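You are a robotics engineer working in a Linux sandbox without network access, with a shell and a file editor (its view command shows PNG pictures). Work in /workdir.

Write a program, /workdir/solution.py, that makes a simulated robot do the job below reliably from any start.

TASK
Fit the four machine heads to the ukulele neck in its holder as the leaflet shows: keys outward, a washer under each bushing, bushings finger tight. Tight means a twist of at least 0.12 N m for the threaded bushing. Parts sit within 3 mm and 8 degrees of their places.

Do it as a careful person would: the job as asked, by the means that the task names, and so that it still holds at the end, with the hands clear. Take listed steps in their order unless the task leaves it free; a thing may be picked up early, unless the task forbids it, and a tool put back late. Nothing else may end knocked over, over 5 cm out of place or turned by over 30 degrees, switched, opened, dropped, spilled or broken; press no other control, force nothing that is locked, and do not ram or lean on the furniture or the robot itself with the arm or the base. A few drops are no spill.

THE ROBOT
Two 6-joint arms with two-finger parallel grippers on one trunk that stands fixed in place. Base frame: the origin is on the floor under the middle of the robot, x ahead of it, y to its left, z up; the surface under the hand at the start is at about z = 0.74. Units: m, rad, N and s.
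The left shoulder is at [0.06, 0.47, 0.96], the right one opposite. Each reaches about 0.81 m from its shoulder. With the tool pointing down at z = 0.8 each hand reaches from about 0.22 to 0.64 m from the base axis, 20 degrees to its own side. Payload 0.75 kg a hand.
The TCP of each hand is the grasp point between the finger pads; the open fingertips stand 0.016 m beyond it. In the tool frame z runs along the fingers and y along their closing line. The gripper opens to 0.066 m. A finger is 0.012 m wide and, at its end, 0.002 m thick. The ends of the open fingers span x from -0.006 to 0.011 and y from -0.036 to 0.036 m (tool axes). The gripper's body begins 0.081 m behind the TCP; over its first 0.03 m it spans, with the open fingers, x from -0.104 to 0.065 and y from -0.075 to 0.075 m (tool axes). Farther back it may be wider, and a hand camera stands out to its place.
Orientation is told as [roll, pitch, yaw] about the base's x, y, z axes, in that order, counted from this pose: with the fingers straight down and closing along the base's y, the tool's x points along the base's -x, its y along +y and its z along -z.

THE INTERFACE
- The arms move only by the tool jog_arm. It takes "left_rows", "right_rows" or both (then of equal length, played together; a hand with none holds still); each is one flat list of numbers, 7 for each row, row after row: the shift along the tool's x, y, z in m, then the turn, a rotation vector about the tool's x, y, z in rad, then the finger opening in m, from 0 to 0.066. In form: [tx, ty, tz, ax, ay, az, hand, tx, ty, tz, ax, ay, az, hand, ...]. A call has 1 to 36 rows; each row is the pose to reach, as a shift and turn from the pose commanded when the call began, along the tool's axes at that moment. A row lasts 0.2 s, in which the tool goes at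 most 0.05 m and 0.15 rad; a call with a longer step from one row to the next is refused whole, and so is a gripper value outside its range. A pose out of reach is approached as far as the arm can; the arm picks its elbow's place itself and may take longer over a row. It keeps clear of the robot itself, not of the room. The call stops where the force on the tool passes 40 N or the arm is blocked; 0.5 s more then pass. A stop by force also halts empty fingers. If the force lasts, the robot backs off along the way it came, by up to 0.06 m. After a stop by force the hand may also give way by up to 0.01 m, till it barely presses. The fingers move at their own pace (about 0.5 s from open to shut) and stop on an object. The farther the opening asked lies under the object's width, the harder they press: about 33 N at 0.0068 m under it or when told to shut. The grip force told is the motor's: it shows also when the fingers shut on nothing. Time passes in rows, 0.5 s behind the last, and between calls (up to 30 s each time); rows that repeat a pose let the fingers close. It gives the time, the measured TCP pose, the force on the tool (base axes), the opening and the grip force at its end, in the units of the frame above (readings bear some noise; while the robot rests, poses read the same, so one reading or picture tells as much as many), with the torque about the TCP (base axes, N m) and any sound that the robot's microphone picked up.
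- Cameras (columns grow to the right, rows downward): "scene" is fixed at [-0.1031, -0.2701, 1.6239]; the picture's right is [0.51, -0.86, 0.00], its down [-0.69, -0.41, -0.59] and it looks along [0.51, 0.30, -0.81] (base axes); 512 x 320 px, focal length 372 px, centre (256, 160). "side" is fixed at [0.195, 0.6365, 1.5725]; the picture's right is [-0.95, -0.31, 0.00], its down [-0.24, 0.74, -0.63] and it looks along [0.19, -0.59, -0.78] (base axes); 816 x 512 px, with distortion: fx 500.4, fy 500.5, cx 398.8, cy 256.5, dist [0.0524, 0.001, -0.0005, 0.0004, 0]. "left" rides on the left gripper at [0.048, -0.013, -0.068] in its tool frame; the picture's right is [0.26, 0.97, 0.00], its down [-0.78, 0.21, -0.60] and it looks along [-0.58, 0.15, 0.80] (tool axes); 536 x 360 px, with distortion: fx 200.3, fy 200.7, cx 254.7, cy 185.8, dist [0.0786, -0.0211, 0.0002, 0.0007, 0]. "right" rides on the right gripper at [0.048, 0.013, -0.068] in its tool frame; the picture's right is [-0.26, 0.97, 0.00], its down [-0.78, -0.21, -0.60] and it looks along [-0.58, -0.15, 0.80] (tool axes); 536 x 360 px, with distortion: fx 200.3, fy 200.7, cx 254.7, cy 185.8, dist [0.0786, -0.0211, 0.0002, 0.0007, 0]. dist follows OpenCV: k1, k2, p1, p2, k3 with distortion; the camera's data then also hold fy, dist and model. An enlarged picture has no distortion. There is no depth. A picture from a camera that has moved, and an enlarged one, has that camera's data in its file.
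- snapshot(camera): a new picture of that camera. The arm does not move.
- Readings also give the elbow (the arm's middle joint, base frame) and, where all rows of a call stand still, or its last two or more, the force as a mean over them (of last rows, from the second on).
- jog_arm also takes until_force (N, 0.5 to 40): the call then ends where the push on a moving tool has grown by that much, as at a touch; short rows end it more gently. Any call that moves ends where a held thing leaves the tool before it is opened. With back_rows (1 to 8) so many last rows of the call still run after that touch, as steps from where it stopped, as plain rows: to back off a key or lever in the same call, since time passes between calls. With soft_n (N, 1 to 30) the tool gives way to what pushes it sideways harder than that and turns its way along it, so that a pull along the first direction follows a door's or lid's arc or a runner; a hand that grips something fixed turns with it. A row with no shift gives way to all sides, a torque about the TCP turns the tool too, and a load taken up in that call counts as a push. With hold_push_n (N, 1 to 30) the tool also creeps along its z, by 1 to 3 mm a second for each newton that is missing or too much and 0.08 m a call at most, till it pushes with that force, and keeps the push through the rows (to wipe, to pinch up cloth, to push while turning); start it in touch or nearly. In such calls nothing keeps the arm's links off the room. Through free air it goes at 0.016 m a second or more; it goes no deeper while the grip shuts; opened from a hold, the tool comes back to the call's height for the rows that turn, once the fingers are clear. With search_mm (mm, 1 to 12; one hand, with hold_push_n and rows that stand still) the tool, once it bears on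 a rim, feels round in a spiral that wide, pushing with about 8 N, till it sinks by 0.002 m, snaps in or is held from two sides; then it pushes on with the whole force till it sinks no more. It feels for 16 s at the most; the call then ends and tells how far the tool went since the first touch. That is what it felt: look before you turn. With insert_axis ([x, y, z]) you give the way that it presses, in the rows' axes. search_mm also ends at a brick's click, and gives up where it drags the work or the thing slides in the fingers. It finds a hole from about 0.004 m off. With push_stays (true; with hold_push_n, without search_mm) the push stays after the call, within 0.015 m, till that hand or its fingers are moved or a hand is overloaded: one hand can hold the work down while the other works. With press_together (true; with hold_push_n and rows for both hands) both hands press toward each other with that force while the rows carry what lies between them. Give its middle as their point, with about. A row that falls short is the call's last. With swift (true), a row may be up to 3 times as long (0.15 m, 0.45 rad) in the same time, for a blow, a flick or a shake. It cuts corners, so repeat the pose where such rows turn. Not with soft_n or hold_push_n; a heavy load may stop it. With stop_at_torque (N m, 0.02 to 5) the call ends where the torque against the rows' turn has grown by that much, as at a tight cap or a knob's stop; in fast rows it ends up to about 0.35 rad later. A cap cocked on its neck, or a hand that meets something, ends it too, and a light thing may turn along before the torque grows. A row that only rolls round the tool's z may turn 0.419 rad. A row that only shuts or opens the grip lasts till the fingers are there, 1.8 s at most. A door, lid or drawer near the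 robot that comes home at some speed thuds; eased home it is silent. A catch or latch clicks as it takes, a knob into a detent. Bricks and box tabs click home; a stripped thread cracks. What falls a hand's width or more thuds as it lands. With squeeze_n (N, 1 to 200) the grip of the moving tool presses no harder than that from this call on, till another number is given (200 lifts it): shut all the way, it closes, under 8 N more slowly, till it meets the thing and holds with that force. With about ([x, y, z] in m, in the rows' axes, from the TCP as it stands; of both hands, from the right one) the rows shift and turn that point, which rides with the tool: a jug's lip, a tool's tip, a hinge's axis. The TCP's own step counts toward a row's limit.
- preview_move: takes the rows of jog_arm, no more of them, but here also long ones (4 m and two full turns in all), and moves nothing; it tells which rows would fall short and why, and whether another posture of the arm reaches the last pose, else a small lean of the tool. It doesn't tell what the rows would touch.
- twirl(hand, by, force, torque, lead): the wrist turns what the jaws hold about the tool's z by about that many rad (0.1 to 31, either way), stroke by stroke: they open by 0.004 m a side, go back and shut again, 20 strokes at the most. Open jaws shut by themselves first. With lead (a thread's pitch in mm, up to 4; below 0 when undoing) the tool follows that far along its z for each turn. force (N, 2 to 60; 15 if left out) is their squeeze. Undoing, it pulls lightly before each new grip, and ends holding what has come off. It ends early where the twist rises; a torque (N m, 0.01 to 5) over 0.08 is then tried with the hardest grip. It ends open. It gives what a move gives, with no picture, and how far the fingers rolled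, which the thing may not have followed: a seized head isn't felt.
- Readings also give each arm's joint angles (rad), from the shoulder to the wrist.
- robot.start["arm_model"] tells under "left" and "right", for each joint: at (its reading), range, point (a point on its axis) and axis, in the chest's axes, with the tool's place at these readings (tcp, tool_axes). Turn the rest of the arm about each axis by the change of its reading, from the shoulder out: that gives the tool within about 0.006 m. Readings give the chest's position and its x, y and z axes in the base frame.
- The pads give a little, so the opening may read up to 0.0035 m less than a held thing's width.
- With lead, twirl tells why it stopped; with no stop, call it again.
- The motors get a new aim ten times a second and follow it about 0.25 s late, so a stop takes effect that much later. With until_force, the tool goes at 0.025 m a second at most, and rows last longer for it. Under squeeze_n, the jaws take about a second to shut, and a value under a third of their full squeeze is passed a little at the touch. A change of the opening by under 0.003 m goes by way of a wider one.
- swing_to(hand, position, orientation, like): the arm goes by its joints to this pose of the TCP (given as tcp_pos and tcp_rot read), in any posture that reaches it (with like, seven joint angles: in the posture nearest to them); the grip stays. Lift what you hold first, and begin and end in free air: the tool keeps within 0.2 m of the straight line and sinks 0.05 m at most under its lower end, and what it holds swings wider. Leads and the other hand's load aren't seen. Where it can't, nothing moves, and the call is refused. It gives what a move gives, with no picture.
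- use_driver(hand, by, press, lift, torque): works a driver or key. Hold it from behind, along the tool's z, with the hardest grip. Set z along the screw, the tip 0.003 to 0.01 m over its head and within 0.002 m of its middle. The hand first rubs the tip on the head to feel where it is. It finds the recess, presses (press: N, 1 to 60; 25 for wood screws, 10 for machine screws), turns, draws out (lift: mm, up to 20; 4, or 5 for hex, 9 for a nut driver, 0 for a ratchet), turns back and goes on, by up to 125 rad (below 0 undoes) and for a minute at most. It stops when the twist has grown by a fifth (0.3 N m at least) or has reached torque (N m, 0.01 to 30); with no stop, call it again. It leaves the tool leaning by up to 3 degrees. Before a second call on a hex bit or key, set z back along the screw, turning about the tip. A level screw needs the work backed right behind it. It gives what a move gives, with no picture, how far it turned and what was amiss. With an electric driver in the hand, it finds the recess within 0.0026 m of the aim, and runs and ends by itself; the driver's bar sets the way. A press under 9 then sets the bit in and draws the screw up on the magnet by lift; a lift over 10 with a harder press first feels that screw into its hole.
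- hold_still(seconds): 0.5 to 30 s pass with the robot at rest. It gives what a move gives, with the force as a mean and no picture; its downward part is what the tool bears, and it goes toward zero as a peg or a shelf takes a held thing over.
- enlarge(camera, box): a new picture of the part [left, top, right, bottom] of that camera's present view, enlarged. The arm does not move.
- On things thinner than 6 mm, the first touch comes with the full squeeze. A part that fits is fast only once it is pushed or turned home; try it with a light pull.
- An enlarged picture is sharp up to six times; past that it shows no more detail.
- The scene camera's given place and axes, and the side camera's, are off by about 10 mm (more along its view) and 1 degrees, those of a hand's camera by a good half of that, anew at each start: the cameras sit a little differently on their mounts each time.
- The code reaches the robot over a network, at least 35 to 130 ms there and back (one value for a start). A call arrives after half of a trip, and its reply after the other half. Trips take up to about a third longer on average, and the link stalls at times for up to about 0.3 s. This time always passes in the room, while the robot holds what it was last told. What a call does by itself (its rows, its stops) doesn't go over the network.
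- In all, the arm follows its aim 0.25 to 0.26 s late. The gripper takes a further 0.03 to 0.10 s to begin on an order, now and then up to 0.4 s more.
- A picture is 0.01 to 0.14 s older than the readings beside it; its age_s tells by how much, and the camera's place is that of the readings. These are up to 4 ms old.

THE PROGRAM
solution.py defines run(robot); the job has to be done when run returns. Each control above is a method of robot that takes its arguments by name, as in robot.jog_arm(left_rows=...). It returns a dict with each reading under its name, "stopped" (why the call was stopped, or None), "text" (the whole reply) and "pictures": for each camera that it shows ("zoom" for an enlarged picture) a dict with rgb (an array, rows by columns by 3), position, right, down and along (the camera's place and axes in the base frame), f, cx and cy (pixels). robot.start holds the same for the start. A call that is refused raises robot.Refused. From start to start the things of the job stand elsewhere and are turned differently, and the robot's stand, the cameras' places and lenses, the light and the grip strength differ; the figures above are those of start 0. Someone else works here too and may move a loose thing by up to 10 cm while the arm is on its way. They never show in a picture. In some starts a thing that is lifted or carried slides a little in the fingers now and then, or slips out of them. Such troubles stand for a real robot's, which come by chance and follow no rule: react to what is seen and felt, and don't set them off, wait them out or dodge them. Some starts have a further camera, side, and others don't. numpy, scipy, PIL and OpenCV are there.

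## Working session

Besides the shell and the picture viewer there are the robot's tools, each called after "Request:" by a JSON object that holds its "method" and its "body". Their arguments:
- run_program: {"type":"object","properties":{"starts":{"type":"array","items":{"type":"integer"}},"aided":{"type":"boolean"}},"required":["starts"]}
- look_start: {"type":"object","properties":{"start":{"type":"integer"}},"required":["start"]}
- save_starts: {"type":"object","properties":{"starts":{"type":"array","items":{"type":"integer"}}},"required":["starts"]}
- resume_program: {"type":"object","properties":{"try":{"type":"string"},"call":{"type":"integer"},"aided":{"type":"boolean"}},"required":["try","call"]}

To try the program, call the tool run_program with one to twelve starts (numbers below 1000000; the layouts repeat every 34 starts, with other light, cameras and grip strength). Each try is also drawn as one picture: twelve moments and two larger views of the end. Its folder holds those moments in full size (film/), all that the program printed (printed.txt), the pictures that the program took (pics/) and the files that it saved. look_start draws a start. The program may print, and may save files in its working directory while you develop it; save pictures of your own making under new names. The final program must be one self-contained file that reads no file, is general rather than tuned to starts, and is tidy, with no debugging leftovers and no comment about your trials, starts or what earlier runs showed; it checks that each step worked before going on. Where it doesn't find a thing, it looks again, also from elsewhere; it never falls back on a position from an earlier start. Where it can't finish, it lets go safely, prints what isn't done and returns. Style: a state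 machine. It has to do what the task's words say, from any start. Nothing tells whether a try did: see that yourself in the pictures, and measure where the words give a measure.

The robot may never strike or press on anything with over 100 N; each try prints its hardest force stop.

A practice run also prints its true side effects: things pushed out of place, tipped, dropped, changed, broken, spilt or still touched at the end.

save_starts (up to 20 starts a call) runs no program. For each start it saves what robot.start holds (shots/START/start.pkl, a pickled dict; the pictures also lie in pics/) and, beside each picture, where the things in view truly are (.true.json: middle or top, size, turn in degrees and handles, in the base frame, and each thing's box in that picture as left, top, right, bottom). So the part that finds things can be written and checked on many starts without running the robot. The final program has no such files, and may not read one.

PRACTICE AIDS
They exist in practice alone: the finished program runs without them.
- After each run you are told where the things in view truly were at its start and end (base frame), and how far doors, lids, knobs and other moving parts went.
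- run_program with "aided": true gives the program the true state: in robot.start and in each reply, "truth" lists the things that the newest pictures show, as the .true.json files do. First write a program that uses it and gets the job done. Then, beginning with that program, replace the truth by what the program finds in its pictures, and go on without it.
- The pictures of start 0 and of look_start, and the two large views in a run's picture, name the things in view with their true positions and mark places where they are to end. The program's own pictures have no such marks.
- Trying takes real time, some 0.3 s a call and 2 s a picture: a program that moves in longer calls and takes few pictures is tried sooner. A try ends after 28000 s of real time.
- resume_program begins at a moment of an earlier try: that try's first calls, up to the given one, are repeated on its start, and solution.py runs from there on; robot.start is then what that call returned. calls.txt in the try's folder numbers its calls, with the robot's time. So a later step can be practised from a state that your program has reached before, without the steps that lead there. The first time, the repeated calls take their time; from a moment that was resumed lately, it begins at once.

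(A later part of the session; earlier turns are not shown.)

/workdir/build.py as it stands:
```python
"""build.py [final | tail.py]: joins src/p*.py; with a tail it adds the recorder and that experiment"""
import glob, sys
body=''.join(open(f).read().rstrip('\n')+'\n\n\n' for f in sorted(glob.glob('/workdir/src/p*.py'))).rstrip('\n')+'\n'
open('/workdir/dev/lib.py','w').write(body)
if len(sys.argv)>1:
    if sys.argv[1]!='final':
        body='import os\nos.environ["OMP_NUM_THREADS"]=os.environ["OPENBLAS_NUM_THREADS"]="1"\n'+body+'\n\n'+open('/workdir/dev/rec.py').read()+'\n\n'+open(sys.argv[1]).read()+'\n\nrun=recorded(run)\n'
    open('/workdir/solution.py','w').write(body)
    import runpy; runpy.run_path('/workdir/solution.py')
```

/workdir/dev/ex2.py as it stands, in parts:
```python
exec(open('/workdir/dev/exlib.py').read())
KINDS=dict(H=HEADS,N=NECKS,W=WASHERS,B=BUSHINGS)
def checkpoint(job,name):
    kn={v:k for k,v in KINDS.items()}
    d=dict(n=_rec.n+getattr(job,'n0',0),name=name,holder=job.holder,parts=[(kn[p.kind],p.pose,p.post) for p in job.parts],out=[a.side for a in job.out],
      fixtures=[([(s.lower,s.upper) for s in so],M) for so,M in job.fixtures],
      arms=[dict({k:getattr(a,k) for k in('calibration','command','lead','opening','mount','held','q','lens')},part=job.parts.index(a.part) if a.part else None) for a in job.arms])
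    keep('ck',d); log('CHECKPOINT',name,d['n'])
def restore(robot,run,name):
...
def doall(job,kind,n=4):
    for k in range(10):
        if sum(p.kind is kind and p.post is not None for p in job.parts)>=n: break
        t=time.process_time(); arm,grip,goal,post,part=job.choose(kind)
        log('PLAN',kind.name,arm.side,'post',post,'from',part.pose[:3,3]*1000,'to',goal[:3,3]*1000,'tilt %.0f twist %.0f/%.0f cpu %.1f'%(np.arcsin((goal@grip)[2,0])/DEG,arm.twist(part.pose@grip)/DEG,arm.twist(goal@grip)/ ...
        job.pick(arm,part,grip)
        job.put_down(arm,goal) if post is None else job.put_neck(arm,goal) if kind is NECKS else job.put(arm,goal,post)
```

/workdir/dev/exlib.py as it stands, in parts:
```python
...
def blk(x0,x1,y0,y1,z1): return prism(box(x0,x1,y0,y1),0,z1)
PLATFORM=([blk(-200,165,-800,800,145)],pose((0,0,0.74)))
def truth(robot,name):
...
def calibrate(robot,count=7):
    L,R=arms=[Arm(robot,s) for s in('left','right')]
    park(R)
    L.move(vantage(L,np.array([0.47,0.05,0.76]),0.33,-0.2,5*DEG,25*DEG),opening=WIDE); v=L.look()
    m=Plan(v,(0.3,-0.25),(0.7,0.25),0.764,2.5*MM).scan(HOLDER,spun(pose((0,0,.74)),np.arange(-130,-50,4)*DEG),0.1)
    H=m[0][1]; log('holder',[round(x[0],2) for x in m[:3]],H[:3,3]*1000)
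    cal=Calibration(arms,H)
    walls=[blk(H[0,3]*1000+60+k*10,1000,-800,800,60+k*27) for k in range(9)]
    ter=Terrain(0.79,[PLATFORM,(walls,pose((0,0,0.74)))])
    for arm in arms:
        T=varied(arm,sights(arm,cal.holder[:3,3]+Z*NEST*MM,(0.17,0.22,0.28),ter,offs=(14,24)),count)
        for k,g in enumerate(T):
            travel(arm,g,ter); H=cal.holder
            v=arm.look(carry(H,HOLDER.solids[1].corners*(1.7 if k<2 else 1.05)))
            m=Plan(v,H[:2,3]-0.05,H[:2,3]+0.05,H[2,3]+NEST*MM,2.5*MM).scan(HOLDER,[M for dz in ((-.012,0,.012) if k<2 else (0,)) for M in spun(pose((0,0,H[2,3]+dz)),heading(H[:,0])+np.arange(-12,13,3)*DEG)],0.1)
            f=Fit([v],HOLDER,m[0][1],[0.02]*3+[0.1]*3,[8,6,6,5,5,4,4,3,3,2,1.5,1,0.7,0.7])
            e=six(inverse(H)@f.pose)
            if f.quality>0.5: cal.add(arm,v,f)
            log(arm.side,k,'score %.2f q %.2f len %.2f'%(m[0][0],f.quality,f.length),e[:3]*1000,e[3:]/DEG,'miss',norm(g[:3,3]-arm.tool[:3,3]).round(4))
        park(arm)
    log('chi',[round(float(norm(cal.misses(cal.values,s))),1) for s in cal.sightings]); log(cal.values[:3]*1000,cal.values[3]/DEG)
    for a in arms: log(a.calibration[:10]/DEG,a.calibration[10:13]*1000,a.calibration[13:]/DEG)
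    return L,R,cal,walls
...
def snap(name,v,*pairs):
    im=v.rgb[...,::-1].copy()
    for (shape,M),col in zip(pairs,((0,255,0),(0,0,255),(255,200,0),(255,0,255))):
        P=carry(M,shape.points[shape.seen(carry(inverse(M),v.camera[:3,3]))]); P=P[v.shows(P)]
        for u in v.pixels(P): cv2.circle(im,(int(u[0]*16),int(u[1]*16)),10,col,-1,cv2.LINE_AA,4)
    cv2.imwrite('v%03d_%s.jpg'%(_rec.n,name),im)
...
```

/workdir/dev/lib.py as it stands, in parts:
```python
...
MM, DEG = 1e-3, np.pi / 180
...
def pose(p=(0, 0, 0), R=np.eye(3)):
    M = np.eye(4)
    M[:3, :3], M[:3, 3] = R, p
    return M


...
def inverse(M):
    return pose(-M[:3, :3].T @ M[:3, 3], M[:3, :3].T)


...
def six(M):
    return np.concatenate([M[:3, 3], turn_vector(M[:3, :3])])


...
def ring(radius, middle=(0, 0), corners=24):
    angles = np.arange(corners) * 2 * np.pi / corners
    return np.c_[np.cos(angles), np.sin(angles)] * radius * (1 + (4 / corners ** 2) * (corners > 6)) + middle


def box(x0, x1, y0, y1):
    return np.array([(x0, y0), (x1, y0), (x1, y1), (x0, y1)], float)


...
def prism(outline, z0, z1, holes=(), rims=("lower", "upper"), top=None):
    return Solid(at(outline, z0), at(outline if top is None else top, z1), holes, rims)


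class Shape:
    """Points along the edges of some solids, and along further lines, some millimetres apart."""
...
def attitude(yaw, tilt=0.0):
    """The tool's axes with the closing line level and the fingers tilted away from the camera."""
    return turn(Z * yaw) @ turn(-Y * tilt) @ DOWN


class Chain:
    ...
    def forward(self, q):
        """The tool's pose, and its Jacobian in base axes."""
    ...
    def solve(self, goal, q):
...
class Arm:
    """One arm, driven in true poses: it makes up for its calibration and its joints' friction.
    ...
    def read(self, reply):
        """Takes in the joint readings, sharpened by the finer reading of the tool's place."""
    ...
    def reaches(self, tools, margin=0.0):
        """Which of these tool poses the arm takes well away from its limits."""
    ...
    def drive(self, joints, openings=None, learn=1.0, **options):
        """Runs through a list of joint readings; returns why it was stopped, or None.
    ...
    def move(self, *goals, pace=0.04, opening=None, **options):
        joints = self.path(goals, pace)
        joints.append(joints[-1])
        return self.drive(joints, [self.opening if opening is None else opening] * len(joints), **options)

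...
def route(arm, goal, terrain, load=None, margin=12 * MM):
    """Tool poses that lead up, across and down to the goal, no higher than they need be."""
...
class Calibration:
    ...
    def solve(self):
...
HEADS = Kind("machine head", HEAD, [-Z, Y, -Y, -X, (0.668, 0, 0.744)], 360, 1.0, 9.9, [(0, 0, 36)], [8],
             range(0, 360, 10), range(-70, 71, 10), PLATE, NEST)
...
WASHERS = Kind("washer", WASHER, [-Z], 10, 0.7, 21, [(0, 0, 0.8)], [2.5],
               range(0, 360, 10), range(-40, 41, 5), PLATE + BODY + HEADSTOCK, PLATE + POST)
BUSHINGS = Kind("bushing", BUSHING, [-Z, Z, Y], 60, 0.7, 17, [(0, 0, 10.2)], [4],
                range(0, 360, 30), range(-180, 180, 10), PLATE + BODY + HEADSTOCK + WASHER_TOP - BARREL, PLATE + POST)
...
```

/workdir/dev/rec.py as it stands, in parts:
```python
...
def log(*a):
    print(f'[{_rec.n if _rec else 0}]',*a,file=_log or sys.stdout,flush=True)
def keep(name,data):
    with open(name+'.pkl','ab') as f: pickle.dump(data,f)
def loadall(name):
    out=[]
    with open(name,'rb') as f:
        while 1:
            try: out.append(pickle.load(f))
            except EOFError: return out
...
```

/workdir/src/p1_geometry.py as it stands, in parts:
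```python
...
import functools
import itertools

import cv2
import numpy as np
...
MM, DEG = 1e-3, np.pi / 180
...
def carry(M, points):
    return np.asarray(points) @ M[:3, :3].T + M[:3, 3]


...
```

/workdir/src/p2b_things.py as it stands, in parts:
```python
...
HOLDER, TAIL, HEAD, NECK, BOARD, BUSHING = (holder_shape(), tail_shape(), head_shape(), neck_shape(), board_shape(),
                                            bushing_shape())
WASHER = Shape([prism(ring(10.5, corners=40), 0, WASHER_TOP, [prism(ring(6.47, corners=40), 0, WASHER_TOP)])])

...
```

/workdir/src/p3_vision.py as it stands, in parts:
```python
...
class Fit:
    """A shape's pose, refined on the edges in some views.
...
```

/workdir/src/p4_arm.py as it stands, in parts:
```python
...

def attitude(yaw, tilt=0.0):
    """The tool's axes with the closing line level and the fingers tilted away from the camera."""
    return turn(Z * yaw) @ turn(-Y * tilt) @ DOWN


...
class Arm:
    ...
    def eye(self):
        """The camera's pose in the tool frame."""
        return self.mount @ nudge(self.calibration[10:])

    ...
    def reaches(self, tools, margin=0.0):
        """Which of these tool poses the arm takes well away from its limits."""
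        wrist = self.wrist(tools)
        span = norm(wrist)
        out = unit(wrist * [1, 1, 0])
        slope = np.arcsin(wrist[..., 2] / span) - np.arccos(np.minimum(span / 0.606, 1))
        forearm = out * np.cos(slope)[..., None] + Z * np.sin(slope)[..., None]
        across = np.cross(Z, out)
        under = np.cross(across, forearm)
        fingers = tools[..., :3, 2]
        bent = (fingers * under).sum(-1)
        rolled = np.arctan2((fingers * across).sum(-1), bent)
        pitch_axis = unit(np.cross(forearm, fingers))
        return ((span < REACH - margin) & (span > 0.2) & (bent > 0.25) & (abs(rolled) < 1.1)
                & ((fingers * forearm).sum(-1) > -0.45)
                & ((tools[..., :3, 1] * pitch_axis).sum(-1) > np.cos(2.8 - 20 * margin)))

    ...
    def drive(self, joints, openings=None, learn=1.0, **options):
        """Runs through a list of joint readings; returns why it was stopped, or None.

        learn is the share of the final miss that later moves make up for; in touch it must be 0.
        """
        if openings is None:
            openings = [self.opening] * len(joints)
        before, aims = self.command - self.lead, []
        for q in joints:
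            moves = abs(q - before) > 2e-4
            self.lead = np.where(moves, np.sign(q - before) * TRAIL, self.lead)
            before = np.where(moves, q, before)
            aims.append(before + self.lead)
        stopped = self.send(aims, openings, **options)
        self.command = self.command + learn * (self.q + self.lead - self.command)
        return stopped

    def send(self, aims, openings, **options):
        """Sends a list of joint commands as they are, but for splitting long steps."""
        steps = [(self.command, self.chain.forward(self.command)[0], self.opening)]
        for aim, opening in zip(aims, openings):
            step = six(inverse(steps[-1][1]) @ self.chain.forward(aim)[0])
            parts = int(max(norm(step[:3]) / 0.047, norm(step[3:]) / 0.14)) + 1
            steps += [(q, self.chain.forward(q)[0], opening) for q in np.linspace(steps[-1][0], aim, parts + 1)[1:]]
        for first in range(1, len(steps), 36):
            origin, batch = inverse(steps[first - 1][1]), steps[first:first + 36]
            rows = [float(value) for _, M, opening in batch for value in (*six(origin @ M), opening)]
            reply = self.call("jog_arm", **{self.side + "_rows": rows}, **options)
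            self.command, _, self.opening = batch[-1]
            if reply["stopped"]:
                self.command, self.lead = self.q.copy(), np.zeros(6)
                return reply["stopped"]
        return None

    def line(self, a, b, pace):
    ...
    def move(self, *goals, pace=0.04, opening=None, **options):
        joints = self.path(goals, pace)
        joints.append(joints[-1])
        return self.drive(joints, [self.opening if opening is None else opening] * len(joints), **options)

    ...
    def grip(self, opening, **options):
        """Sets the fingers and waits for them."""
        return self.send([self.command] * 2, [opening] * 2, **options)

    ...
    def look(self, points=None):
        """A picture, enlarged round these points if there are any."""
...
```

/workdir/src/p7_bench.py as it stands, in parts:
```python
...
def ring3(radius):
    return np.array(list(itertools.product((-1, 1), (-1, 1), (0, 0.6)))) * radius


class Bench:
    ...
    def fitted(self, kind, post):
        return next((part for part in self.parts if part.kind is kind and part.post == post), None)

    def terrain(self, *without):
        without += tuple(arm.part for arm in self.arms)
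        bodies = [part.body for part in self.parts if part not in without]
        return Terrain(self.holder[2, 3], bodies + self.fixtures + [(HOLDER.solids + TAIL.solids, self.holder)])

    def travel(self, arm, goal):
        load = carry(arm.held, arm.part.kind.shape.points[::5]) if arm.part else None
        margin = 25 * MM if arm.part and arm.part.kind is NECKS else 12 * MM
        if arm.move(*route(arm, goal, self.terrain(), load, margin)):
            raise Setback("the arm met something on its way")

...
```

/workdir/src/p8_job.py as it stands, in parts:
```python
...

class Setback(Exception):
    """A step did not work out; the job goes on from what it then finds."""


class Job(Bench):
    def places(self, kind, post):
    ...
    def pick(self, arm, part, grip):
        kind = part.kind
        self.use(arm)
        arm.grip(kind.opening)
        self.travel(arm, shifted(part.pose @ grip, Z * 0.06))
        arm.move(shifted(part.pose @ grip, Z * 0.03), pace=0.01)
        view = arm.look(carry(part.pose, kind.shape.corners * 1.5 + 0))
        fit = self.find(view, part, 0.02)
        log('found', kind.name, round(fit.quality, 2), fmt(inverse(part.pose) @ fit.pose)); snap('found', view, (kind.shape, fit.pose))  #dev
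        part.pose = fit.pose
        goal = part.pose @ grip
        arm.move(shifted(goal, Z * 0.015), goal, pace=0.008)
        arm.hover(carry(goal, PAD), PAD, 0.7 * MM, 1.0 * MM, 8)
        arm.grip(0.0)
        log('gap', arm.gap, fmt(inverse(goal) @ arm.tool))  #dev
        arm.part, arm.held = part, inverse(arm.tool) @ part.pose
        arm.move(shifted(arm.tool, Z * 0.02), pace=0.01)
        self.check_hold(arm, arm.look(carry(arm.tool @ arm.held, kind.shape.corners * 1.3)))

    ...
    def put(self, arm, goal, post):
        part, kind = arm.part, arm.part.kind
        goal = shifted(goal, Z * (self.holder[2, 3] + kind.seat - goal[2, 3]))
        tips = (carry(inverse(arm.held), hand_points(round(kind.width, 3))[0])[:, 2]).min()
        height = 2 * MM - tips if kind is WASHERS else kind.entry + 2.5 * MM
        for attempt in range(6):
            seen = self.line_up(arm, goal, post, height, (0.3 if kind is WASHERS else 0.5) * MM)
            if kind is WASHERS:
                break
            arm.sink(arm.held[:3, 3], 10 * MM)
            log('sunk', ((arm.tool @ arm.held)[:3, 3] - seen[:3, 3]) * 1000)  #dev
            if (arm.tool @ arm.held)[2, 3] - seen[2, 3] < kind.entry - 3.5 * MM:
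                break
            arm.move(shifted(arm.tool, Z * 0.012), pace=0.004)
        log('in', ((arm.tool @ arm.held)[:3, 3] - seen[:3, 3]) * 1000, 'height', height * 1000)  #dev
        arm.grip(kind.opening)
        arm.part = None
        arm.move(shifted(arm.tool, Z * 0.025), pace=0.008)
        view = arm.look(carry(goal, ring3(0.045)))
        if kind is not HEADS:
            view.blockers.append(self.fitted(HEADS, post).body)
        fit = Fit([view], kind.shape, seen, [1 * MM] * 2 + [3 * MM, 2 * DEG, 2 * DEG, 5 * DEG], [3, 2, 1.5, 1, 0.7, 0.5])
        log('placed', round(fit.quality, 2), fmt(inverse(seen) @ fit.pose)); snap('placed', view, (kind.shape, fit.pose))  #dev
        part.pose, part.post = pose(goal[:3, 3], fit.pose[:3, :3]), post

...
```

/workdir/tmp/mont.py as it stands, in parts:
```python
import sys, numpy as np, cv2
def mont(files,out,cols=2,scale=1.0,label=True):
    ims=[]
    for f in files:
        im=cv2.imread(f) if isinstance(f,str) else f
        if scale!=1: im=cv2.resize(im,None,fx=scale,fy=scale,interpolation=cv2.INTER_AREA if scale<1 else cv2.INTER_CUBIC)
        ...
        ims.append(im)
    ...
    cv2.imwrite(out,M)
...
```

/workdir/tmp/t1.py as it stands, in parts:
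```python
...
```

View /workdir/tmp/m.png

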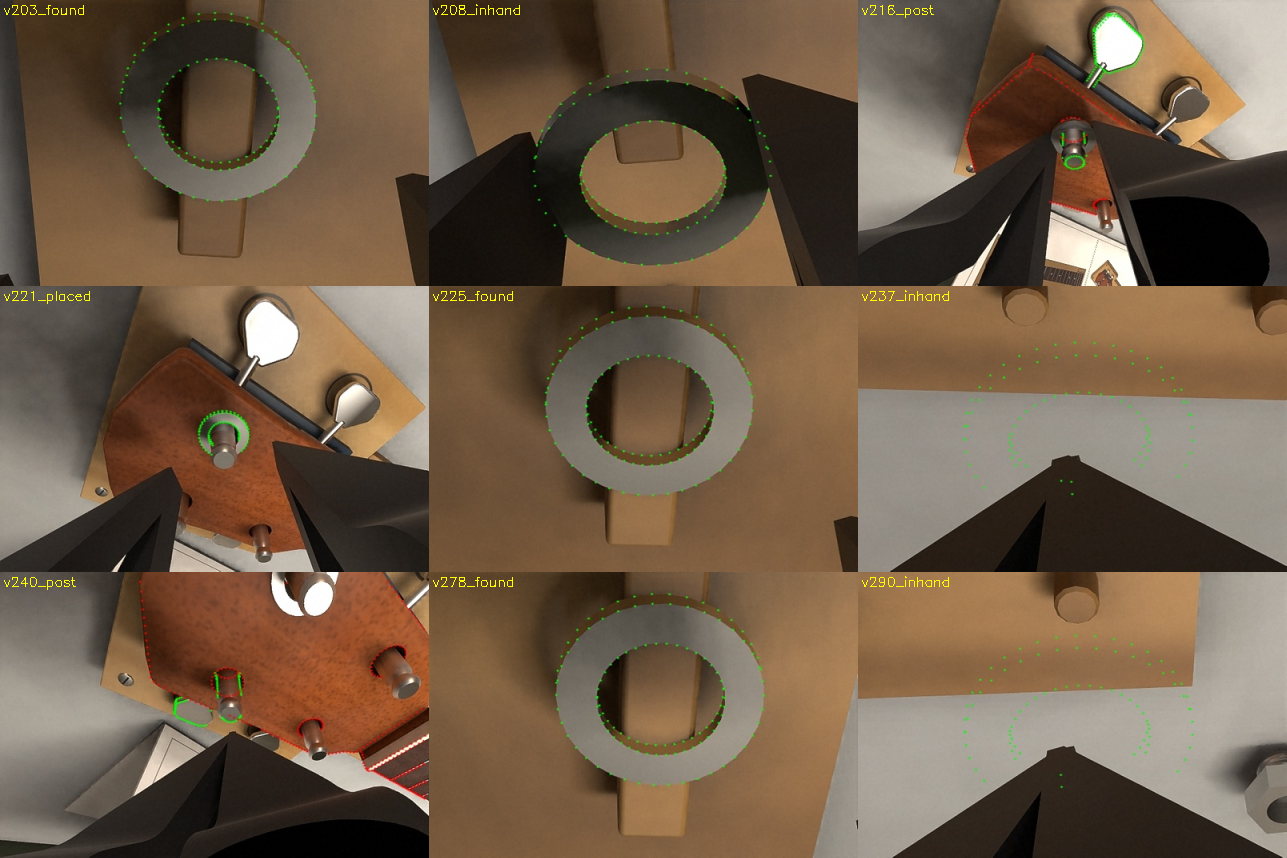

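```bash
cd /workdir && python3 - <<'EOF'
exec(open('dev/dv.py').read())
L=loadall('runs/020_start0/rec.pkl')
for n in (204,226,227,230,279):
    print(n,L[n][0],len(L[n][1].get('right_rows',[]))//7); print('\n'.join(l for l in L[n][2]['text'].split('\n') if not l.startswith(('left','chest')))[:900])
st=loadall('runs/018_start0/rec.pkl')[0][2]; print(st['arm_model']['right']['range'])
EOF
```

```text
204 jog_arm 5
time: 326.1
right_tcp_pos: [0.2634, -0.2619, 0.7748]
right_tcp_rot: [0.012, -0.196, 0.248]
right_force: [1.5, 1.6, 4.2]
right_torque: [-0.24, 0.1, -0.12]
right_finger_gap: 0.0355
right_grasp_force: 0.0
right_joint angles: [0.867, 0.222, 0.0, 2.459, -0.337, 0.312, 0.93]
right_elbow: [0.1401, -0.375, 1.239]
right joints allow a turn about the tool's z of: [1.222, -0.698]
226 jog_arm 5
time: 357.3
right_tcp_pos: [0.2578, -0.1716, 0.7845]
right_tcp_rot: [0.009, -0.356, 0.397]
right_force: [0.6, 1.3, 3.9]
right_torque: [-0.19, 0.01, -0.14]
right_finger_gap: 0.0355
right_grasp_force: 0.0
right_joint angles: [1.108, 0.304, 0.0, 2.295, -0.716, 0.342, 1.363]
right_elbow: [0.1251, -0.3388, 1.2279]
right hand out of reach, approached as far as the arm can: row 4 (row 4: the arm would meet the robot's body; short by 0.01 m and 0.0 rad)
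right joints allow a turn about the tool's z of: [1.047, -0.524]
227 jog_arm 4
time: 358.0
right_tcp_pos: [0.2577, -0.1718, 0.7843]
right_tcp_rot: [0.009, -0.356, 0.397]
right_force: [0.0, 0.8, 3.5]
right_torque: [-0.17, 0.0, -0.13]
right_finger_gap: 0.0355
right_grasp_force: 0.0
right_joint angles: [1.108, 0.304, 0.0, 2.295, -0.716, 0.342, 1.363]
right_elbow: [0.1251, -0.3388, 1.2279]
right hand out of reach, approached as far as the arm can: row 1 (row 1: the arm would meet the robot's body; short by 0.007 m and 0.0 rad)
right joints allow a turn about the tool's z of: [1.047, -0.524]
230 jog_arm 4
time: 360.3
right_tcp_pos: [0.2573, -0.1711, 0.7837]
right_tcp_rot: [0.012, -0.358, 0.405]
right_force: [0.3, 3.1, 2.8]
right_torque: [-0.23, 0.04, -0.17]
right_finger_gap: 0.0355
right_grasp_force: 0.2
right_joint angles: [1.108, 0.304, 0.0, 2.299, -0.724, 0.333, 1.367]
right_elbow: [0.1251, -0.3388, 1.2279]
right hand out of reach, approached as far as the arm can: row 1 (row 1: the arm would meet the robot's body; short by 0.013 m and 0.017 rad)
right joints allow a turn about the tool's z of: [1.047, -0.524]
279 jog_arm 5
time: 415.1
right_tcp_pos: [0.2594, -0.138, 0.7839]
right_tcp_rot: [-0.047, -0.351, 0.285]
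right_force: [-0.4, -1.1, 3.9]
right_torque: [-0.24, 0.01, -0.14]
right_finger_gap: 0.0359
right_grasp_force: 0.1
right_joint angles: [1.185, 0.396, 0.0, 2.115, 2.513, -0.532, -1.703]
right_elbow: [0.124, -0.3121, 1.2143]
right hand out of reach, approached as far as the arm can: row 3 (row 3: the arm would meet the robot's body; short by 0.004 m and 0.0 rad)
right joints allow a turn about the tool's z of: [0.873, -0.349]
stops so far: 6, the hardest at 64 N
[[-3.05433, 3.05433], [-1.81514, 1.22173], [0.0, 0.0], [0.03491, 3.10669], [-3.05433, 3.05433], [-1.8326, 2.19911], [-3.05433, 3.05433]]
```

```bash
cd /workdir && ls runs/020_start0/film runs/020_start0/pics | head -40; grep -n "" runs/020_start0/calls.txt | sed -n 252,258p
```

```text
runs/020_start0/film:
00_62s.png
01_79s.png
02_96s.png
03_115s.png
04_143s.png
05_169s.png
06_210s.png
07_247s.png
08_290s.png
09_354s.png
10_415s.png
11_471s.png

runs/020_start0/pics:
046_zoom.json
046_zoom.png
052_zoom.json
052_zoom.png
056_zoom.json
056_zoom.png
060_zoom.json
060_zoom.png
069_zoom.json
069_zoom.png
075_zoom.json
075_zoom.png
079_zoom.json
079_zoom.png
085_zoom.json
085_zoom.png
092_zoom.json
092_zoom.png
099_zoom.json
099_zoom.png
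103_zoom.json
103_zoom.png
107_zoom.json
107_zoom.png
116_zoom.json
252:252 354.2 s jog_arm
253:253 355.8 s jog_arm
254:254 355.8 s enlarge
255:255 357.3 s jog_arm
256:256 358.0 s jog_arm
257:257 358.8 s jog_arm
258:258 359.5 s jog_arm
```

View /workdir/runs/020_start0/film.png

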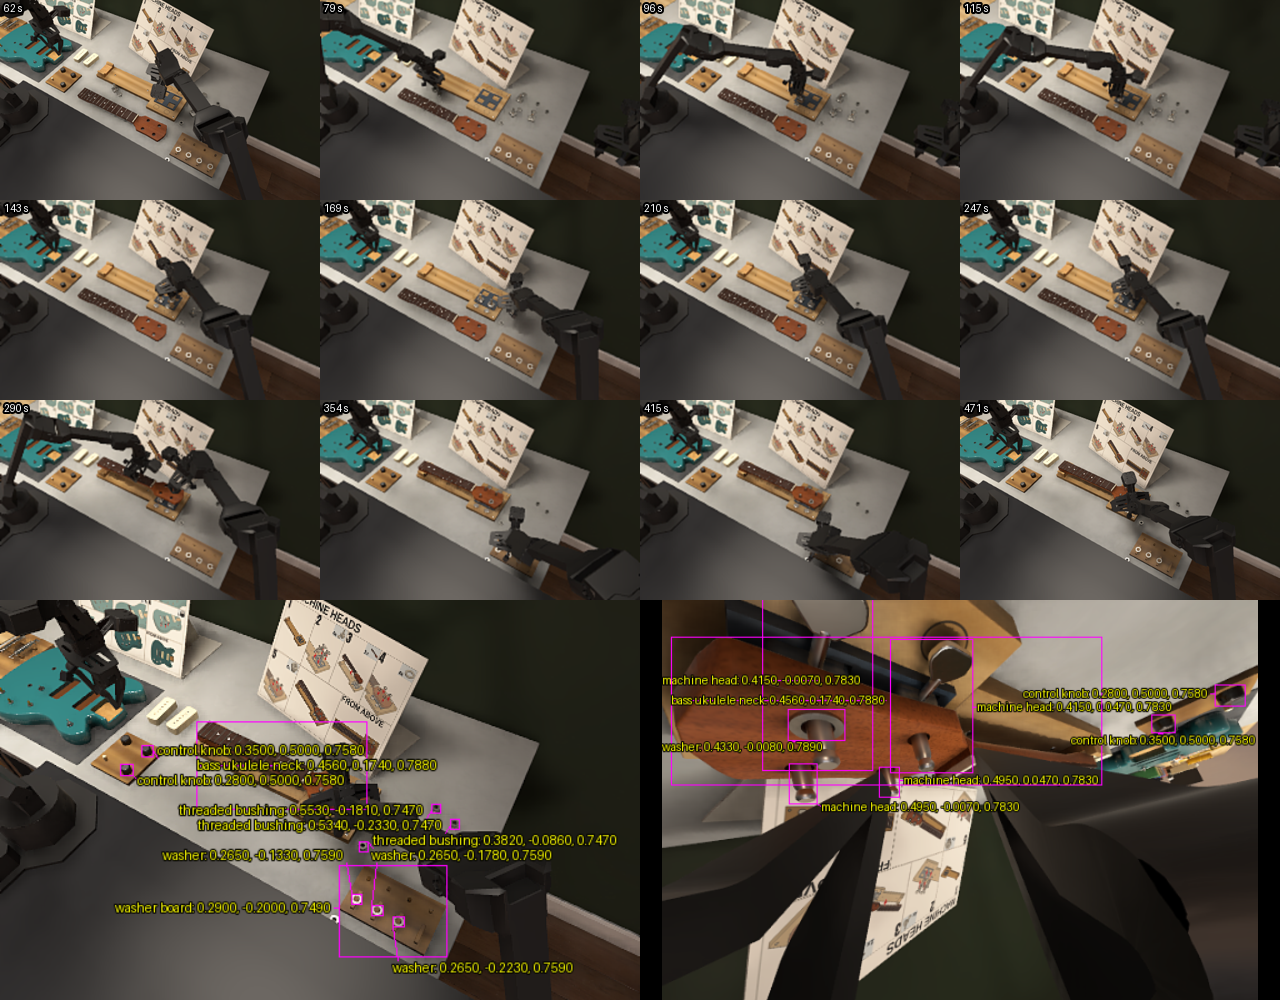

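```bash
cd /workdir && cat > dev/e8.py <<'EOF'
exec(open('/workdir/dev/ex2.py').read())
import re
def run(robot):
    arm=Arm(robot,'right'); arm.move(pose((0.3,-0.2,0.95),attitude(0.3)))
    O=inverse(arm.chain.forward(arm.command)[0]); k=0
    for y in (-0.08,-0.25):
      for yaw in (0,50,90,180):
        for tilt in (-40,-20,0,20,40):
            for x in (0.12,0.18,0.21,0.24,0.27,0.30,0.33):
                T=[pose((x,y,z),attitude(yaw*DEG,tilt*DEG)) for z in (0.93,0.745)]
                if not arm.reaches(T[1]): continue
                rows=[float(v) for M in T for v in (*six(O@M),0.035)]
                r=robot.preview_move(right_rows=rows)
                if k<2: log(r['text']); k+=1
                keep('pv',(x,y,yaw,tilt,r['text']))
EOF
python3 build.py dev/e8.py
```

```text
(no output)
```

Request:
{"method": "run_program", "body": {"starts": [0]}}

```text
start 0: the program ran to its end; ended at 10 s after 191 calls; force stops 0; side effects: none; picture: runs/021_start0/film.png
truly, at the start (base frame, m): machine head middle [0.552, -0.104, 0.765], turned -102.0 degrees; machine head middle [0.383, 0.256, 0.765], turned 158.0 degrees; machine head middle [0.485, -0.185, 0.765], turned -84.0 degrees; machine head middle [0.467, -0.115, 0.765], turned -118.0 degrees; bass ukulele neck middle [0.294, 0.169, 0.754], turned -89.0 degrees; washer middle [0.265, -0.133, 0.759], turned -90.0 degrees; washer middle [0.265, -0.178, 0.759], turned -90.0 degrees; washer middle [0.265, -0.223, 0.759], turned -90.0 degrees; washer middle [0.265, -0.268, 0.759], turned -90.0 degrees; threaded bushing middle [0.534, -0.233, 0.747], turned 40.0 degrees; threaded bushing middle [0.553, -0.181, 0.747], turned 40.0 degrees; threaded bushing middle [0.208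, -0.115, 0.747], turned -159.0 degrees; threaded bushing middle [0.382, -0.086, 0.747], turned -115.0 degrees; washer board middle [0.29, -0.2, 0.749], turned -90.0 degrees
truly, at the end (base frame, m): machine head middle [0.552, -0.104, 0.765], turned -102.0 degrees; machine head middle [0.383, 0.256, 0.765], turned 158.0 degrees; machine head middle [0.485, -0.185, 0.765], turned -84.0 degrees; machine head middle [0.467, -0.115, 0.765], turned -118.0 degrees; bass ukulele neck middle [0.294, 0.169, 0.754], turned -89.0 degrees; washer middle [0.265, -0.133, 0.759], turned -90.0 degrees; washer middle [0.265, -0.178, 0.759], turned -90.0 degrees; washer middle [0.265, -0.223, 0.759], turned -90.0 degrees; washer middle [0.265, -0.268, 0.759], turned -90.0 degrees; threaded bushing middle [0.534, -0.233, 0.747], turned 40.0 degrees; threaded bushing middle [0.553, -0.181, 0.747], turned 40.0 degrees; threaded bushing middle [0.208, -0.115, 0.747], turned -159.0 degrees; threaded bushing middle [0.382, -0.086, 0.747], turned -115.0 degrees; washer board middle [0.29, -0.2, 0.749], turned -90.0 degrees
```

```bash
cd /workdir && head -20 runs/021_start0/log.txt | cut -c1-300; python3 - <<'EOF'
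exec(open('dev/dv.py').read())
import re
L=loadall('runs/021_start0/pv.pkl'); T={}
for x,y,yaw,tilt,t in L:
    m=re.findall(r"row (\d): ([^;]*); short by ([\d.]+) m and ([\d.]+)",t)
    T.setdefault((y,yaw,tilt),[]).append('%d:'%(x*1000)+(' '.join('r%s %s %d'%(a,'B' if 'body' in b else b[:12],float(c)*1000) for a,b,c,d in m) or '-'))
for k,v in T.items(): print(k,' | '.join(v))
EOF
```

```text
[2] right hand would fall short: row 2 (row 2: the arm would meet the robot's body; short by 0.1 m and 0.0 rad; no clear posture reaches the last pose from here)
[3] right hand would fall short: row 2 (row 2: the arm would meet the robot's body; short by 0.098 m and 0.0 rad; another posture of the arm reaches the last pose)
[191] end; real 24 cpu 1
(-0.08, 0, -40) 120:r2 B 100 | 180:r2 B 98 | 210:- | 240:- | 270:- | 300:- | 330:-
(-0.08, 0, -20) 120:r2 B 101 | 180:r2 B 100 | 210:- | 240:- | 270:- | 300:- | 330:-
(-0.08, 0, 0) 120:r2 B 101 | 180:r2 B 101 | 210:r2 B 13 | 240:- | 270:- | 300:- | 330:-
(-0.08, 0, 20) 120:r2 B 104 | 180:r2 B 98 | 210:r2 B 53 | 240:r2 B 37 | 270:- | 300:- | 330:-
(-0.08, 0, 40) 120:r2 B 104 | 180:r2 B 94 | 210:r2 B 71 | 240:r2 B 67
(-0.08, 50, -40) 120:r2 B 100 | 180:r1 the arm woul 48 | 210:r1 the arm woul 42 | 240:r1 the arm woul 29 | 270:r1 the arm woul 9 | 300:r1 joint 5 at i 8
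(-0.08, 50, -20) 120:r2 B 101 | 180:r2 B 100 | 210:r2 the arm woul 185 | 240:r1 the arm woul 12 | 270:r1 the arm woul 11 | 300:- | 330:-
(-0.08, 50, 0) 120:r2 B 101 | 180:r2 B 101 | 210:r2 B 92 | 240:r2 B 9 | 270:- | 300:- | 330:-
(-0.08, 50, 20) 270:- | 300:- | 330:-
(-0.08, 90, -40) 120:r2 B 100 | 180:r1 the arm woul 40 | 210:r1 the arm woul 53 | 240:r1 the arm woul 52 | 270:r1 the arm woul 49 | 300:r1 the arm woul 43 | 330:r1 the arm woul 29
(-0.08, 90, -20) 120:r2 B 101 | 180:r2 B 101 | 210:r2 B 98 | 240:r1 the arm woul 12 | 270:r1 the arm woul 20 | 300:r1 the arm woul 21 | 330:r1 the arm woul 8
(-0.08, 90, 0) 120:r2 B 101 | 180:r2 B 101 | 210:r2 B 100 | 240:r2 B 10 | 270:- | 300:- | 330:-
(-0.08, 90, 20) 240:r2 B 20 | 270:- | 300:- | 330:-
(-0.08, 180, -40) 120:r2 B 98 | 180:r2 B 88 | 210:r2 B 78 | 240:r2 B 78
(-0.08, 180, -20) 120:r2 B 101 | 180:r2 B 88 | 210:r2 B 54 | 240:r2 B 30 | 270:r2 B 30 | 300:r2 B 29 | 330:-
(-0.08, 180, 0) 120:r2 B 101 | 180:r2 B 91 | 210:- | 240:- | 270:- | 300:- | 330:-
(-0.08, 180, 20) 120:r2 B 102 | 180:r2 B 98 | 210:- | 240:- | 270:- | 300:- | 330:-
(-0.08, 180, 40) 120:r2 B 103 | 180:r2 B 100 | 210:- | 240:- | 270:- | 300:- | 330:-
(-0.25, 0, -40) 120:r2 B 103 | 180:r2 B 101 | 210:- | 240:- | 270:- | 300:- | 330:-
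(-0.25, 0, -20) 120:r2 B 104 | 180:r2 B 103 | 210:- | 240:- | 270:- | 300:- | 330:-
(-0.25, 0, 0) 120:r2 B 104 | 180:r2 B 104 | 210:r2 B 17 | 240:- | 270:- | 300:- | 330:-
(-0.25, 50, -40) 120:r2 B 101 | 180:r2 B 101 | 210:r2 B 96 | 240:- | 270:- | 300:- | 330:-
(-0.25, 50, -20) 120:r2 B 104 | 180:r2 B 103 | 210:r2 B 98 | 240:- | 270:- | 300:- | 330:-
(-0.25, 50, 0) 120:r2 B 104 | 180:r2 B 104 | 210:r2 B 95 | 240:r2 B 11 | 270:- | 300:- | 330:-
(-0.25, 90, -40) 120:r2 B 103 | 180:r2 B 101 | 210:r2 B 100 | 240:r2 B 40 | 270:- | 300:- | 330:-
(-0.25, 90, -20) 120:r2 B 104 | 180:r2 B 103 | 210:r2 B 101 | 240:r2 B 23 | 270:- | 300:- | 330:-
(-0.25, 90, 0) 120:r2 B 104 | 180:r2 B 103 | 210:r2 B 101 | 240:r2 B 13 | 270:- | 300:- | 330:-
(-0.25, 90, 20) 330:-
(-0.25, 180, 0) 120:r2 B 104 | 180:r2 B 94 | 210:- | 240:- | 270:- | 300:- | 330:-
(-0.25, 180, 20) 120:r2 B 105 | 180:r2 B 101 | 210:- | 240:- | 270:- | 300:- | 330:-
```

```bash
cd /workdir && cat > dev/e8.py <<'EOF'
exec(open('/workdir/dev/ex2.py').read())
import re
def run(robot):
    arm=Arm(robot,'right'); q0=np.array([0.8,0.1,1.7,0,1.3,0.]); arm.drive(list(np.linspace(arm.q,q0,8)))
    O=inverse(arm.chain.forward(arm.command)[0])
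    for j6 in np.arange(-2.8,2.9,0.4):
        for j4 in (0,0.9,-0.9):
            Q=[np.array([0.8,-0.1,1.5,j4*t,1.0,j6*t]) for t in (0.33,0.66,1)]+[np.array([0.8,-0.1,1.5,j4,j5,j6]) for j5 in np.arange(1.3,2.21,0.1)]
            rows=[float(v) for q in Q for v in (*six(O@arm.chain.forward(q)[0]),0.066)]
            t=robot.preview_move(right_rows=rows)['text']; m=re.search(r"\(row (\d+): ([^;]*)",t)
            log('%.1f %.1f'%(j6,j4),m and (round(1.3+(int(m[1])-4)*.1,1),m[2]))
EOF
python3 build.py dev/e8.py;  python3 - <<'EOF'
exec(open('dev/dv.py').read())
import pickle
class R: start=pickle.load(open('shots/0/start.pkl','rb'))
a=Arm(R,'right'); q=np.array([0.8,0.1,1.7,0,1.3,0.])
for x,y,yaw,tilt,t in loadall('runs/021_start0/pv.pkl'):
    if 'row 1:' in t and x in(.18,.24,.3,.33): print(x,yaw,tilt,a.chain.solve(pose((x,y,.93),attitude(yaw*DEG,tilt*DEG)),q),t[35:130])
EOF
```

```text
0.18 50 -40 [1.18 0.69 1.12 0.21 2.   0.33]  2 (row 1: the arm would meet the other arm; short by 0.048 m and 0.244 rad; no clear posture r
0.24 50 -40 [1.08 0.8  0.91 0.15 2.11 0.24]  2 (row 1: the arm would meet the other arm; short by 0.029 m and 0.175 rad; another posture of
0.3 50 -40 [0.99 1.01 0.52 0.1  2.31 0.15] (row 1: joint 5 at its end (1 is at the shoulder); short by 0.008 m and 0.052 rad; another post
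0.24 50 -20 [1.1  0.53 1.27 0.08 1.68 0.22]  2 (row 1: the arm would meet the other arm; short by 0.012 m and 0.052 rad; another posture of
0.18 90 -40 [ 1.34  0.71  1.09 -0.16  2.03 -0.25]  2 (row 1: the arm would meet the other arm; short by 0.04 m and 0.332 rad; no clear posture re
0.24 90 -40 [ 1.24  0.78  0.96 -0.24  2.07 -0.38]  2 (row 1: the arm would meet the other arm; short by 0.052 m and 0.541 rad; no clear posture r
0.3 90 -40 [ 1.14  0.9   0.73 -0.33  2.14 -0.52]  2 (row 1: the arm would meet the other arm; short by 0.043 m and 0.506 rad; another posture of
0.33 90 -40 [ 1.09  1.    0.53 -0.38  2.21 -0.62]  2 (row 1: the arm would meet the other arm; short by 0.029 m and 0.332 rad; another posture of
0.24 90 -20 [ 1.2   0.52  1.29 -0.13  1.65 -0.36]  2 (row 1: the arm would meet the other arm; short by 0.012 m and 0.122 rad; no clear posture r
0.3 90 -20 [ 1.09  0.62  1.13 -0.16  1.71 -0.48]  2 (row 1: the arm would meet the other arm; short by 0.021 m and 0.227 rad; another posture of
0.33 90 -20 [ 1.04  0.68  1.02 -0.18  1.74 -0.54]  2 (row 1: the arm would meet the other arm; short by 0.008 m and 0.087 rad; another posture of
```

Request:
{"method": "run_program", "body": {"starts": [0]}}

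```text
start 0: the program ran to its end; ended at 4 s after 46 calls; force stops 0; side effects: none; picture: runs/022_start0/film.png
truly, at the start (base frame, m): machine head middle [0.552, -0.104, 0.765], turned -102.0 degrees; machine head middle [0.383, 0.256, 0.765], turned 158.0 degrees; machine head middle [0.485, -0.185, 0.765], turned -84.0 degrees; machine head middle [0.467, -0.115, 0.765], turned -118.0 degrees; bass ukulele neck middle [0.294, 0.169, 0.754], turned -89.0 degrees; washer middle [0.265, -0.133, 0.759], turned -90.0 degrees; washer middle [0.265, -0.178, 0.759], turned -90.0 degrees; washer middle [0.265, -0.223, 0.759], turned -90.0 degrees; washer middle [0.265, -0.268, 0.759], turned -90.0 degrees; threaded bushing middle [0.534, -0.233, 0.747], turned 40.0 degrees; threaded bushing middle [0.553, -0.181, 0.747], turned 40.0 degrees; threaded bushing middle [0.208, -0.115, 0.747], turned -159.0 degrees; threaded bushing middle [0.382, -0.086, 0.747], turned -115.0 degrees; washer board middle [0.29, -0.2, 0.749], turned -90.0 degrees
truly, at the end (base frame, m): machine head middle [0.552, -0.104, 0.765], turned -102.0 degrees; machine head middle [0.383, 0.256, 0.765], turned 158.0 degrees; machine head middle [0.485, -0.185, 0.765], turned -84.0 degrees; machine head middle [0.467, -0.115, 0.765], turned -118.0 degrees; bass ukulele neck middle [0.294, 0.169, 0.754], turned -89.0 degrees; washer middle [0.265, -0.133, 0.759], turned -90.0 degrees; washer middle [0.265, -0.178, 0.759], turned -90.0 degrees; washer middle [0.265, -0.223, 0.759], turned -90.0 degrees; washer middle [0.265, -0.268, 0.759], turned -90.0 degrees; threaded bushing middle [0.534, -0.233, 0.747], turned 40.0 degrees; threaded bushing middle [0.553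, -0.181, 0.747], turned 40.0 degrees; threaded bushing middle [0.208, -0.115, 0.747], turned -159.0 degrees; threaded bushing middle [0.382, -0.086, 0.747], turned -115.0 degrees; washer board middle [0.29, -0.2, 0.749], turned -90.0 degrees
```

```bash
cd /workdir && cut -d']' -f2- runs/022_start0/log.txt | paste - - - | cut -c1-200
```

```text
 -2.8 0.0 None	 -2.8 0.9 (2.2, 'joint 5 at its end (1 is at the shoulder)')	 -2.8 -0.9 None
 -2.4 0.0 None	 -2.4 0.9 None	 -2.4 -0.9 None
 -2.0 0.0 None	 -2.0 0.9 None	 -2.0 -0.9 None
 -1.6 0.0 None	 -1.6 0.9 None	 -1.6 -0.9 None
 -1.2 0.0 None	 -1.2 0.9 None	 -1.2 -0.9 None
 -0.8 0.0 None	 -0.8 0.9 None	 -0.8 -0.9 None
 -0.4 0.0 None	 -0.4 0.9 None	 -0.4 -0.9 None
 -0.0 0.0 None	 -0.0 0.9 None	 -0.0 -0.9 None
 0.4 0.0 None	 0.4 0.9 None	 0.4 -0.9 None
 0.8 0.0 None	 0.8 0.9 None	 0.8 -0.9 None
 1.2 0.0 None	 1.2 0.9 None	 1.2 -0.9 None
 1.6 0.0 None	 1.6 0.9 None	 1.6 -0.9 None
 2.0 0.0 None	 2.0 0.9 None	 2.0 -0.9 None
 2.4 0.0 None	 2.4 0.9 None	 2.4 -0.9 None
 2.8 0.0 None	 2.8 0.9 None	 2.8 -0.9 (2.2, 'joint 5 at its end (1 is at the shoulder)')
 end; real 6 cpu 0		
```

```bash
cd /workdir && python3 - <<'EOF'
p='src/p4_arm.py'; s=open(p).read()
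s=s.replace('''def attitude(''','''class Setback(Exception):
    """A step did not work out; the job goes on from what it then finds."""


def attitude(''',1)
s=s.replace('''        """Runs through a list of joint readings; returns why it was stopped, or None.
''','''        """Runs through a list of joint readings.
''')
s=s.replace('''        stopped = self.send(aims, openings, **options)
        self.command = self.command + learn * (self.q + self.lead - self.command)
        return stopped
''','''        self.send(aims, openings, **options)
        self.command = self.command + learn * (self.q + self.lead - self.command)
''')
s=s.replace('''            if reply["stopped"]:
                self.command, self.lead = self.q.copy(), np.zeros(6)
                return reply["stopped"]
        return None
''','''            short = re.findall(r"short by ([\\d.]+) m", reply["text"])
            if reply["stopped"] or max(map(float, short), default=0) > 3 * MM:
                self.command, self.lead = self.q.copy(), np.zeros(6)
                raise Setback(reply["stopped"] or f"the {self.side} arm fell short")
''')
s=s.replace("        return self.drive(","        self.drive(").replace("        return self.send(","        self.send(").replace("(bent > 0.25)","(bent > 0.33)")
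open(p,'w').write(s)
p='src/p1_geometry.py'; s=open(p).read(); s=s.replace("import itertools\n","import itertools\nimport re\n"); open(p,'w').write(s)
p='src/p2b_things.py'; s=open(p).read()
s+='''

# The platform that carries the arms, in the base frame.
PLATFORM = [prism(box(-200, 178, -800, 800), 0, 830)]
'''
open(p,'w').write(s)
p='src/p7_bench.py'; s=open(p).read()
s=s.replace("[(HOLDER.solids + TAIL.solids, self.holder)]","[(HOLDER.solids + TAIL.solids, self.holder), (PLATFORM, np.eye(4))]")
s=s.replace('''        if arm.move(*route(arm, goal, self.terrain(), load, margin)):
            raise Setback("the arm met something on its way")''','''        arm.move(*route(arm, goal, self.terrain(), load, margin))''')
open(p,'w').write(s)
p='src/p8_job.py'; s=open(p).read()
s=s.replace('''class Setback(Exception):
    """A step did not work out; the job goes on from what it then finds."""


''','')
s=s.replace('''        arm.part, arm.held = part, inverse(arm.tool) @ part.pose
''','''        if abs(arm.gap + 1.5 * MM - kind.width) > 2.5 * MM:
            raise Setback(f"the fingers missed the {kind.name}")
        arm.part, arm.held = part, inverse(arm.tool) @ part.pose
''')
s=s.replace('''        view = arm.look(carry(goal, ring3(0.045)))
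        if kind is not HEADS:
            view.blockers.append(self.fitted(HEADS, post).body)
''','''        view = arm.look(carry(goal, ring3(0.045 if kind is HEADS else 0.024)))
        if kind is not HEADS:
            head = Fit([view], POST_TOP, self.fitted(HEADS, post).pose, [1 * MM, 1 * MM, 0.2 * MM, 0.003, 0.003, 0.003], [2, 1.5, 1, 0.7, 0.5, 0.4])
            log('post top', round(head.quality, 2), (head.pose - seen)[:2, 3] * 1000)  #dev
            view.blockers.append((POST_TOP.solids, head.pose))
''')
s=s.replace("snap('placed', view, (kind.shape, fit.pose))","snap('placed', view, (kind.shape, fit.pose), *[(POST_TOP, head.pose) for _ in range(kind is not HEADS)]); kind is HEADS or log('off post', (fit.pose - head.pose)[:3, 3] * 1000)")
open(p,'w').write(s)
p='src/p2b_things.py'; s=open(p).read()
s=s.replace('''WASHER = Shape(''','''POST_TOP = Shape([prism(ring(4.95), 32, 40, rims=()), *HEAD.solids[3:5]], step=0.6)
WASHER = Shape(''')
open(p,'w').write(s)
p='dev/exlib.py'; s=open(p).read()
s=s.replace("PLATFORM=([blk","PLATFORM0=([blk").replace("[PLATFORM,","[PLATFORM0,"); open(p,'w').write(s)
EOF
cat > dev/e4.py <<'EOF'
exec(open('/workdir/dev/ex2.py').read())
def run(robot):
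    job=restore(robot,'020_start0','neck')
    doall(job,WASHERS); checkpoint(job,'washers')
    doall(job,BUSHINGS,1); checkpoint(job,'b1')
EOF
python3 build.py dev/e4.py && python3 tmp/t1.py | tail -8
```

```text
[0] PLAN washer right post 1 from [ 265. -223.  758.] to [429.  -9. 794.] tilt -10 twist -34/-1 cpu 10.5
[0] PLAN washer right post 0 from [ 265. -178.  758.] to [475.  -9. 794.] tilt -20 twist 106/-3 cpu 5.8
[0] PLAN washer right post 3 from [ 265. -133.  758.] to [429.  45. 794.] tilt -20 twist 111/1 cpu 3.0
[0] PLAN washer right post 2 from [ 265. -268.  758.] to [475.  45. 794.] tilt -30 twist 139/-1 cpu 0.6
[0] PLAN bushing right post 1 from [382. -86. 740.] to [429.   -9.  788.6] tilt -10 twist 16/-7 cpu 2.4
[0] PLAN bushing right post 0 from [ 208. -115.  740.] to [475.   -9.  788.6] tilt -20 twist 113/-3 cpu 1.2
[0] PLAN bushing right post 3 from [ 534. -233.  740.] to [429.   45.  788.6] tilt 20 twist 95/-157 cpu 0.6
[0] PLAN bushing right post 2 from [ 553. -181.  740.] to [475.   45.  788.6] tilt 30 twist 120/155 cpu 0.1
```

Request:
{"method": "resume_program", "body": {"try": "020_start0", "call": 227, "aided": true}}

```text
start 0: the program ran to its end; ended at 488 s after 136 calls; force stops 0; side effects: wn bush3 is still touched; picture: runs/023_start0/film.png
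truly, at the start (base frame, m): machine head middle [0.552, -0.104, 0.765], turned -102.0 degrees; machine head middle [0.383, 0.256, 0.765], turned 158.0 degrees; machine head middle [0.485, -0.185, 0.765], turned -84.0 degrees; machine head middle [0.467, -0.115, 0.765], turned -118.0 degrees; bass ukulele neck middle [0.294, 0.169, 0.754], turned -89.0 degrees; washer middle [0.265, -0.133, 0.759], turned -90.0 degrees; washer middle [0.265, -0.178, 0.759], turned -90.0 degrees; washer middle [0.265, -0.223, 0.759], turned -90.0 degrees; washer middle [0.265, -0.268, 0.759], turned -90.0 degrees; threaded bushing middle [0.534, -0.233, 0.747], turned 40.0 degrees; threaded bushing middle [0.553, -0.181, 0.747], turned 40.0 degrees; threaded bushing middle [0.208, -0.115, 0.747], turned -159.0 degrees; threaded bushing middle [0.382, -0.086, 0.747], turned -115.0 degrees; washer board middle [0.29, -0.2, 0.749], turned -90.0 degrees
truly, at the end (base frame, m): machine head middle [0.495, 0.047, 0.783], turned -90.0 degrees; machine head middle [0.415, 0.047, 0.783], turned 90.0 degrees; machine head middle [0.415, -0.007, 0.783], turned 90.0 degrees; machine head middle [0.495, -0.008, 0.783], turned -90.0 degrees; bass ukulele neck middle [0.455, 0.175, 0.788], turned -90.0 degrees; washer middle [0.433, 0.048, 0.789], turned 155.0 degrees; washer middle [0.478, -0.006, 0.789], turned 165.0 degrees; washer middle [0.432, -0.007, 0.789], turned -54.0 degrees; washer middle [0.479, 0.047, 0.789], turned 116.0 degrees; threaded bushing middle [0.534, -0.233, 0.747], turned 40.0 degrees; threaded bushing middle [0.553, -0.181, 0.747], turned 40.0 degrees; threaded bushing middle [0.208, -0.115, 0.747], turned -159.0 degrees; threaded bushing middle [0.382, -0.086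, 0.747], turned -115.0 degrees; washer board middle [0.29, -0.2, 0.749], turned -90.0 degrees; control knob middle [0.28, 0.5, 0.758], turned -90.0 degrees; control knob middle [0.35, 0.5, 0.758], turned -90.0 degrees
EXC Setback('the fingers missed the bushing')
```

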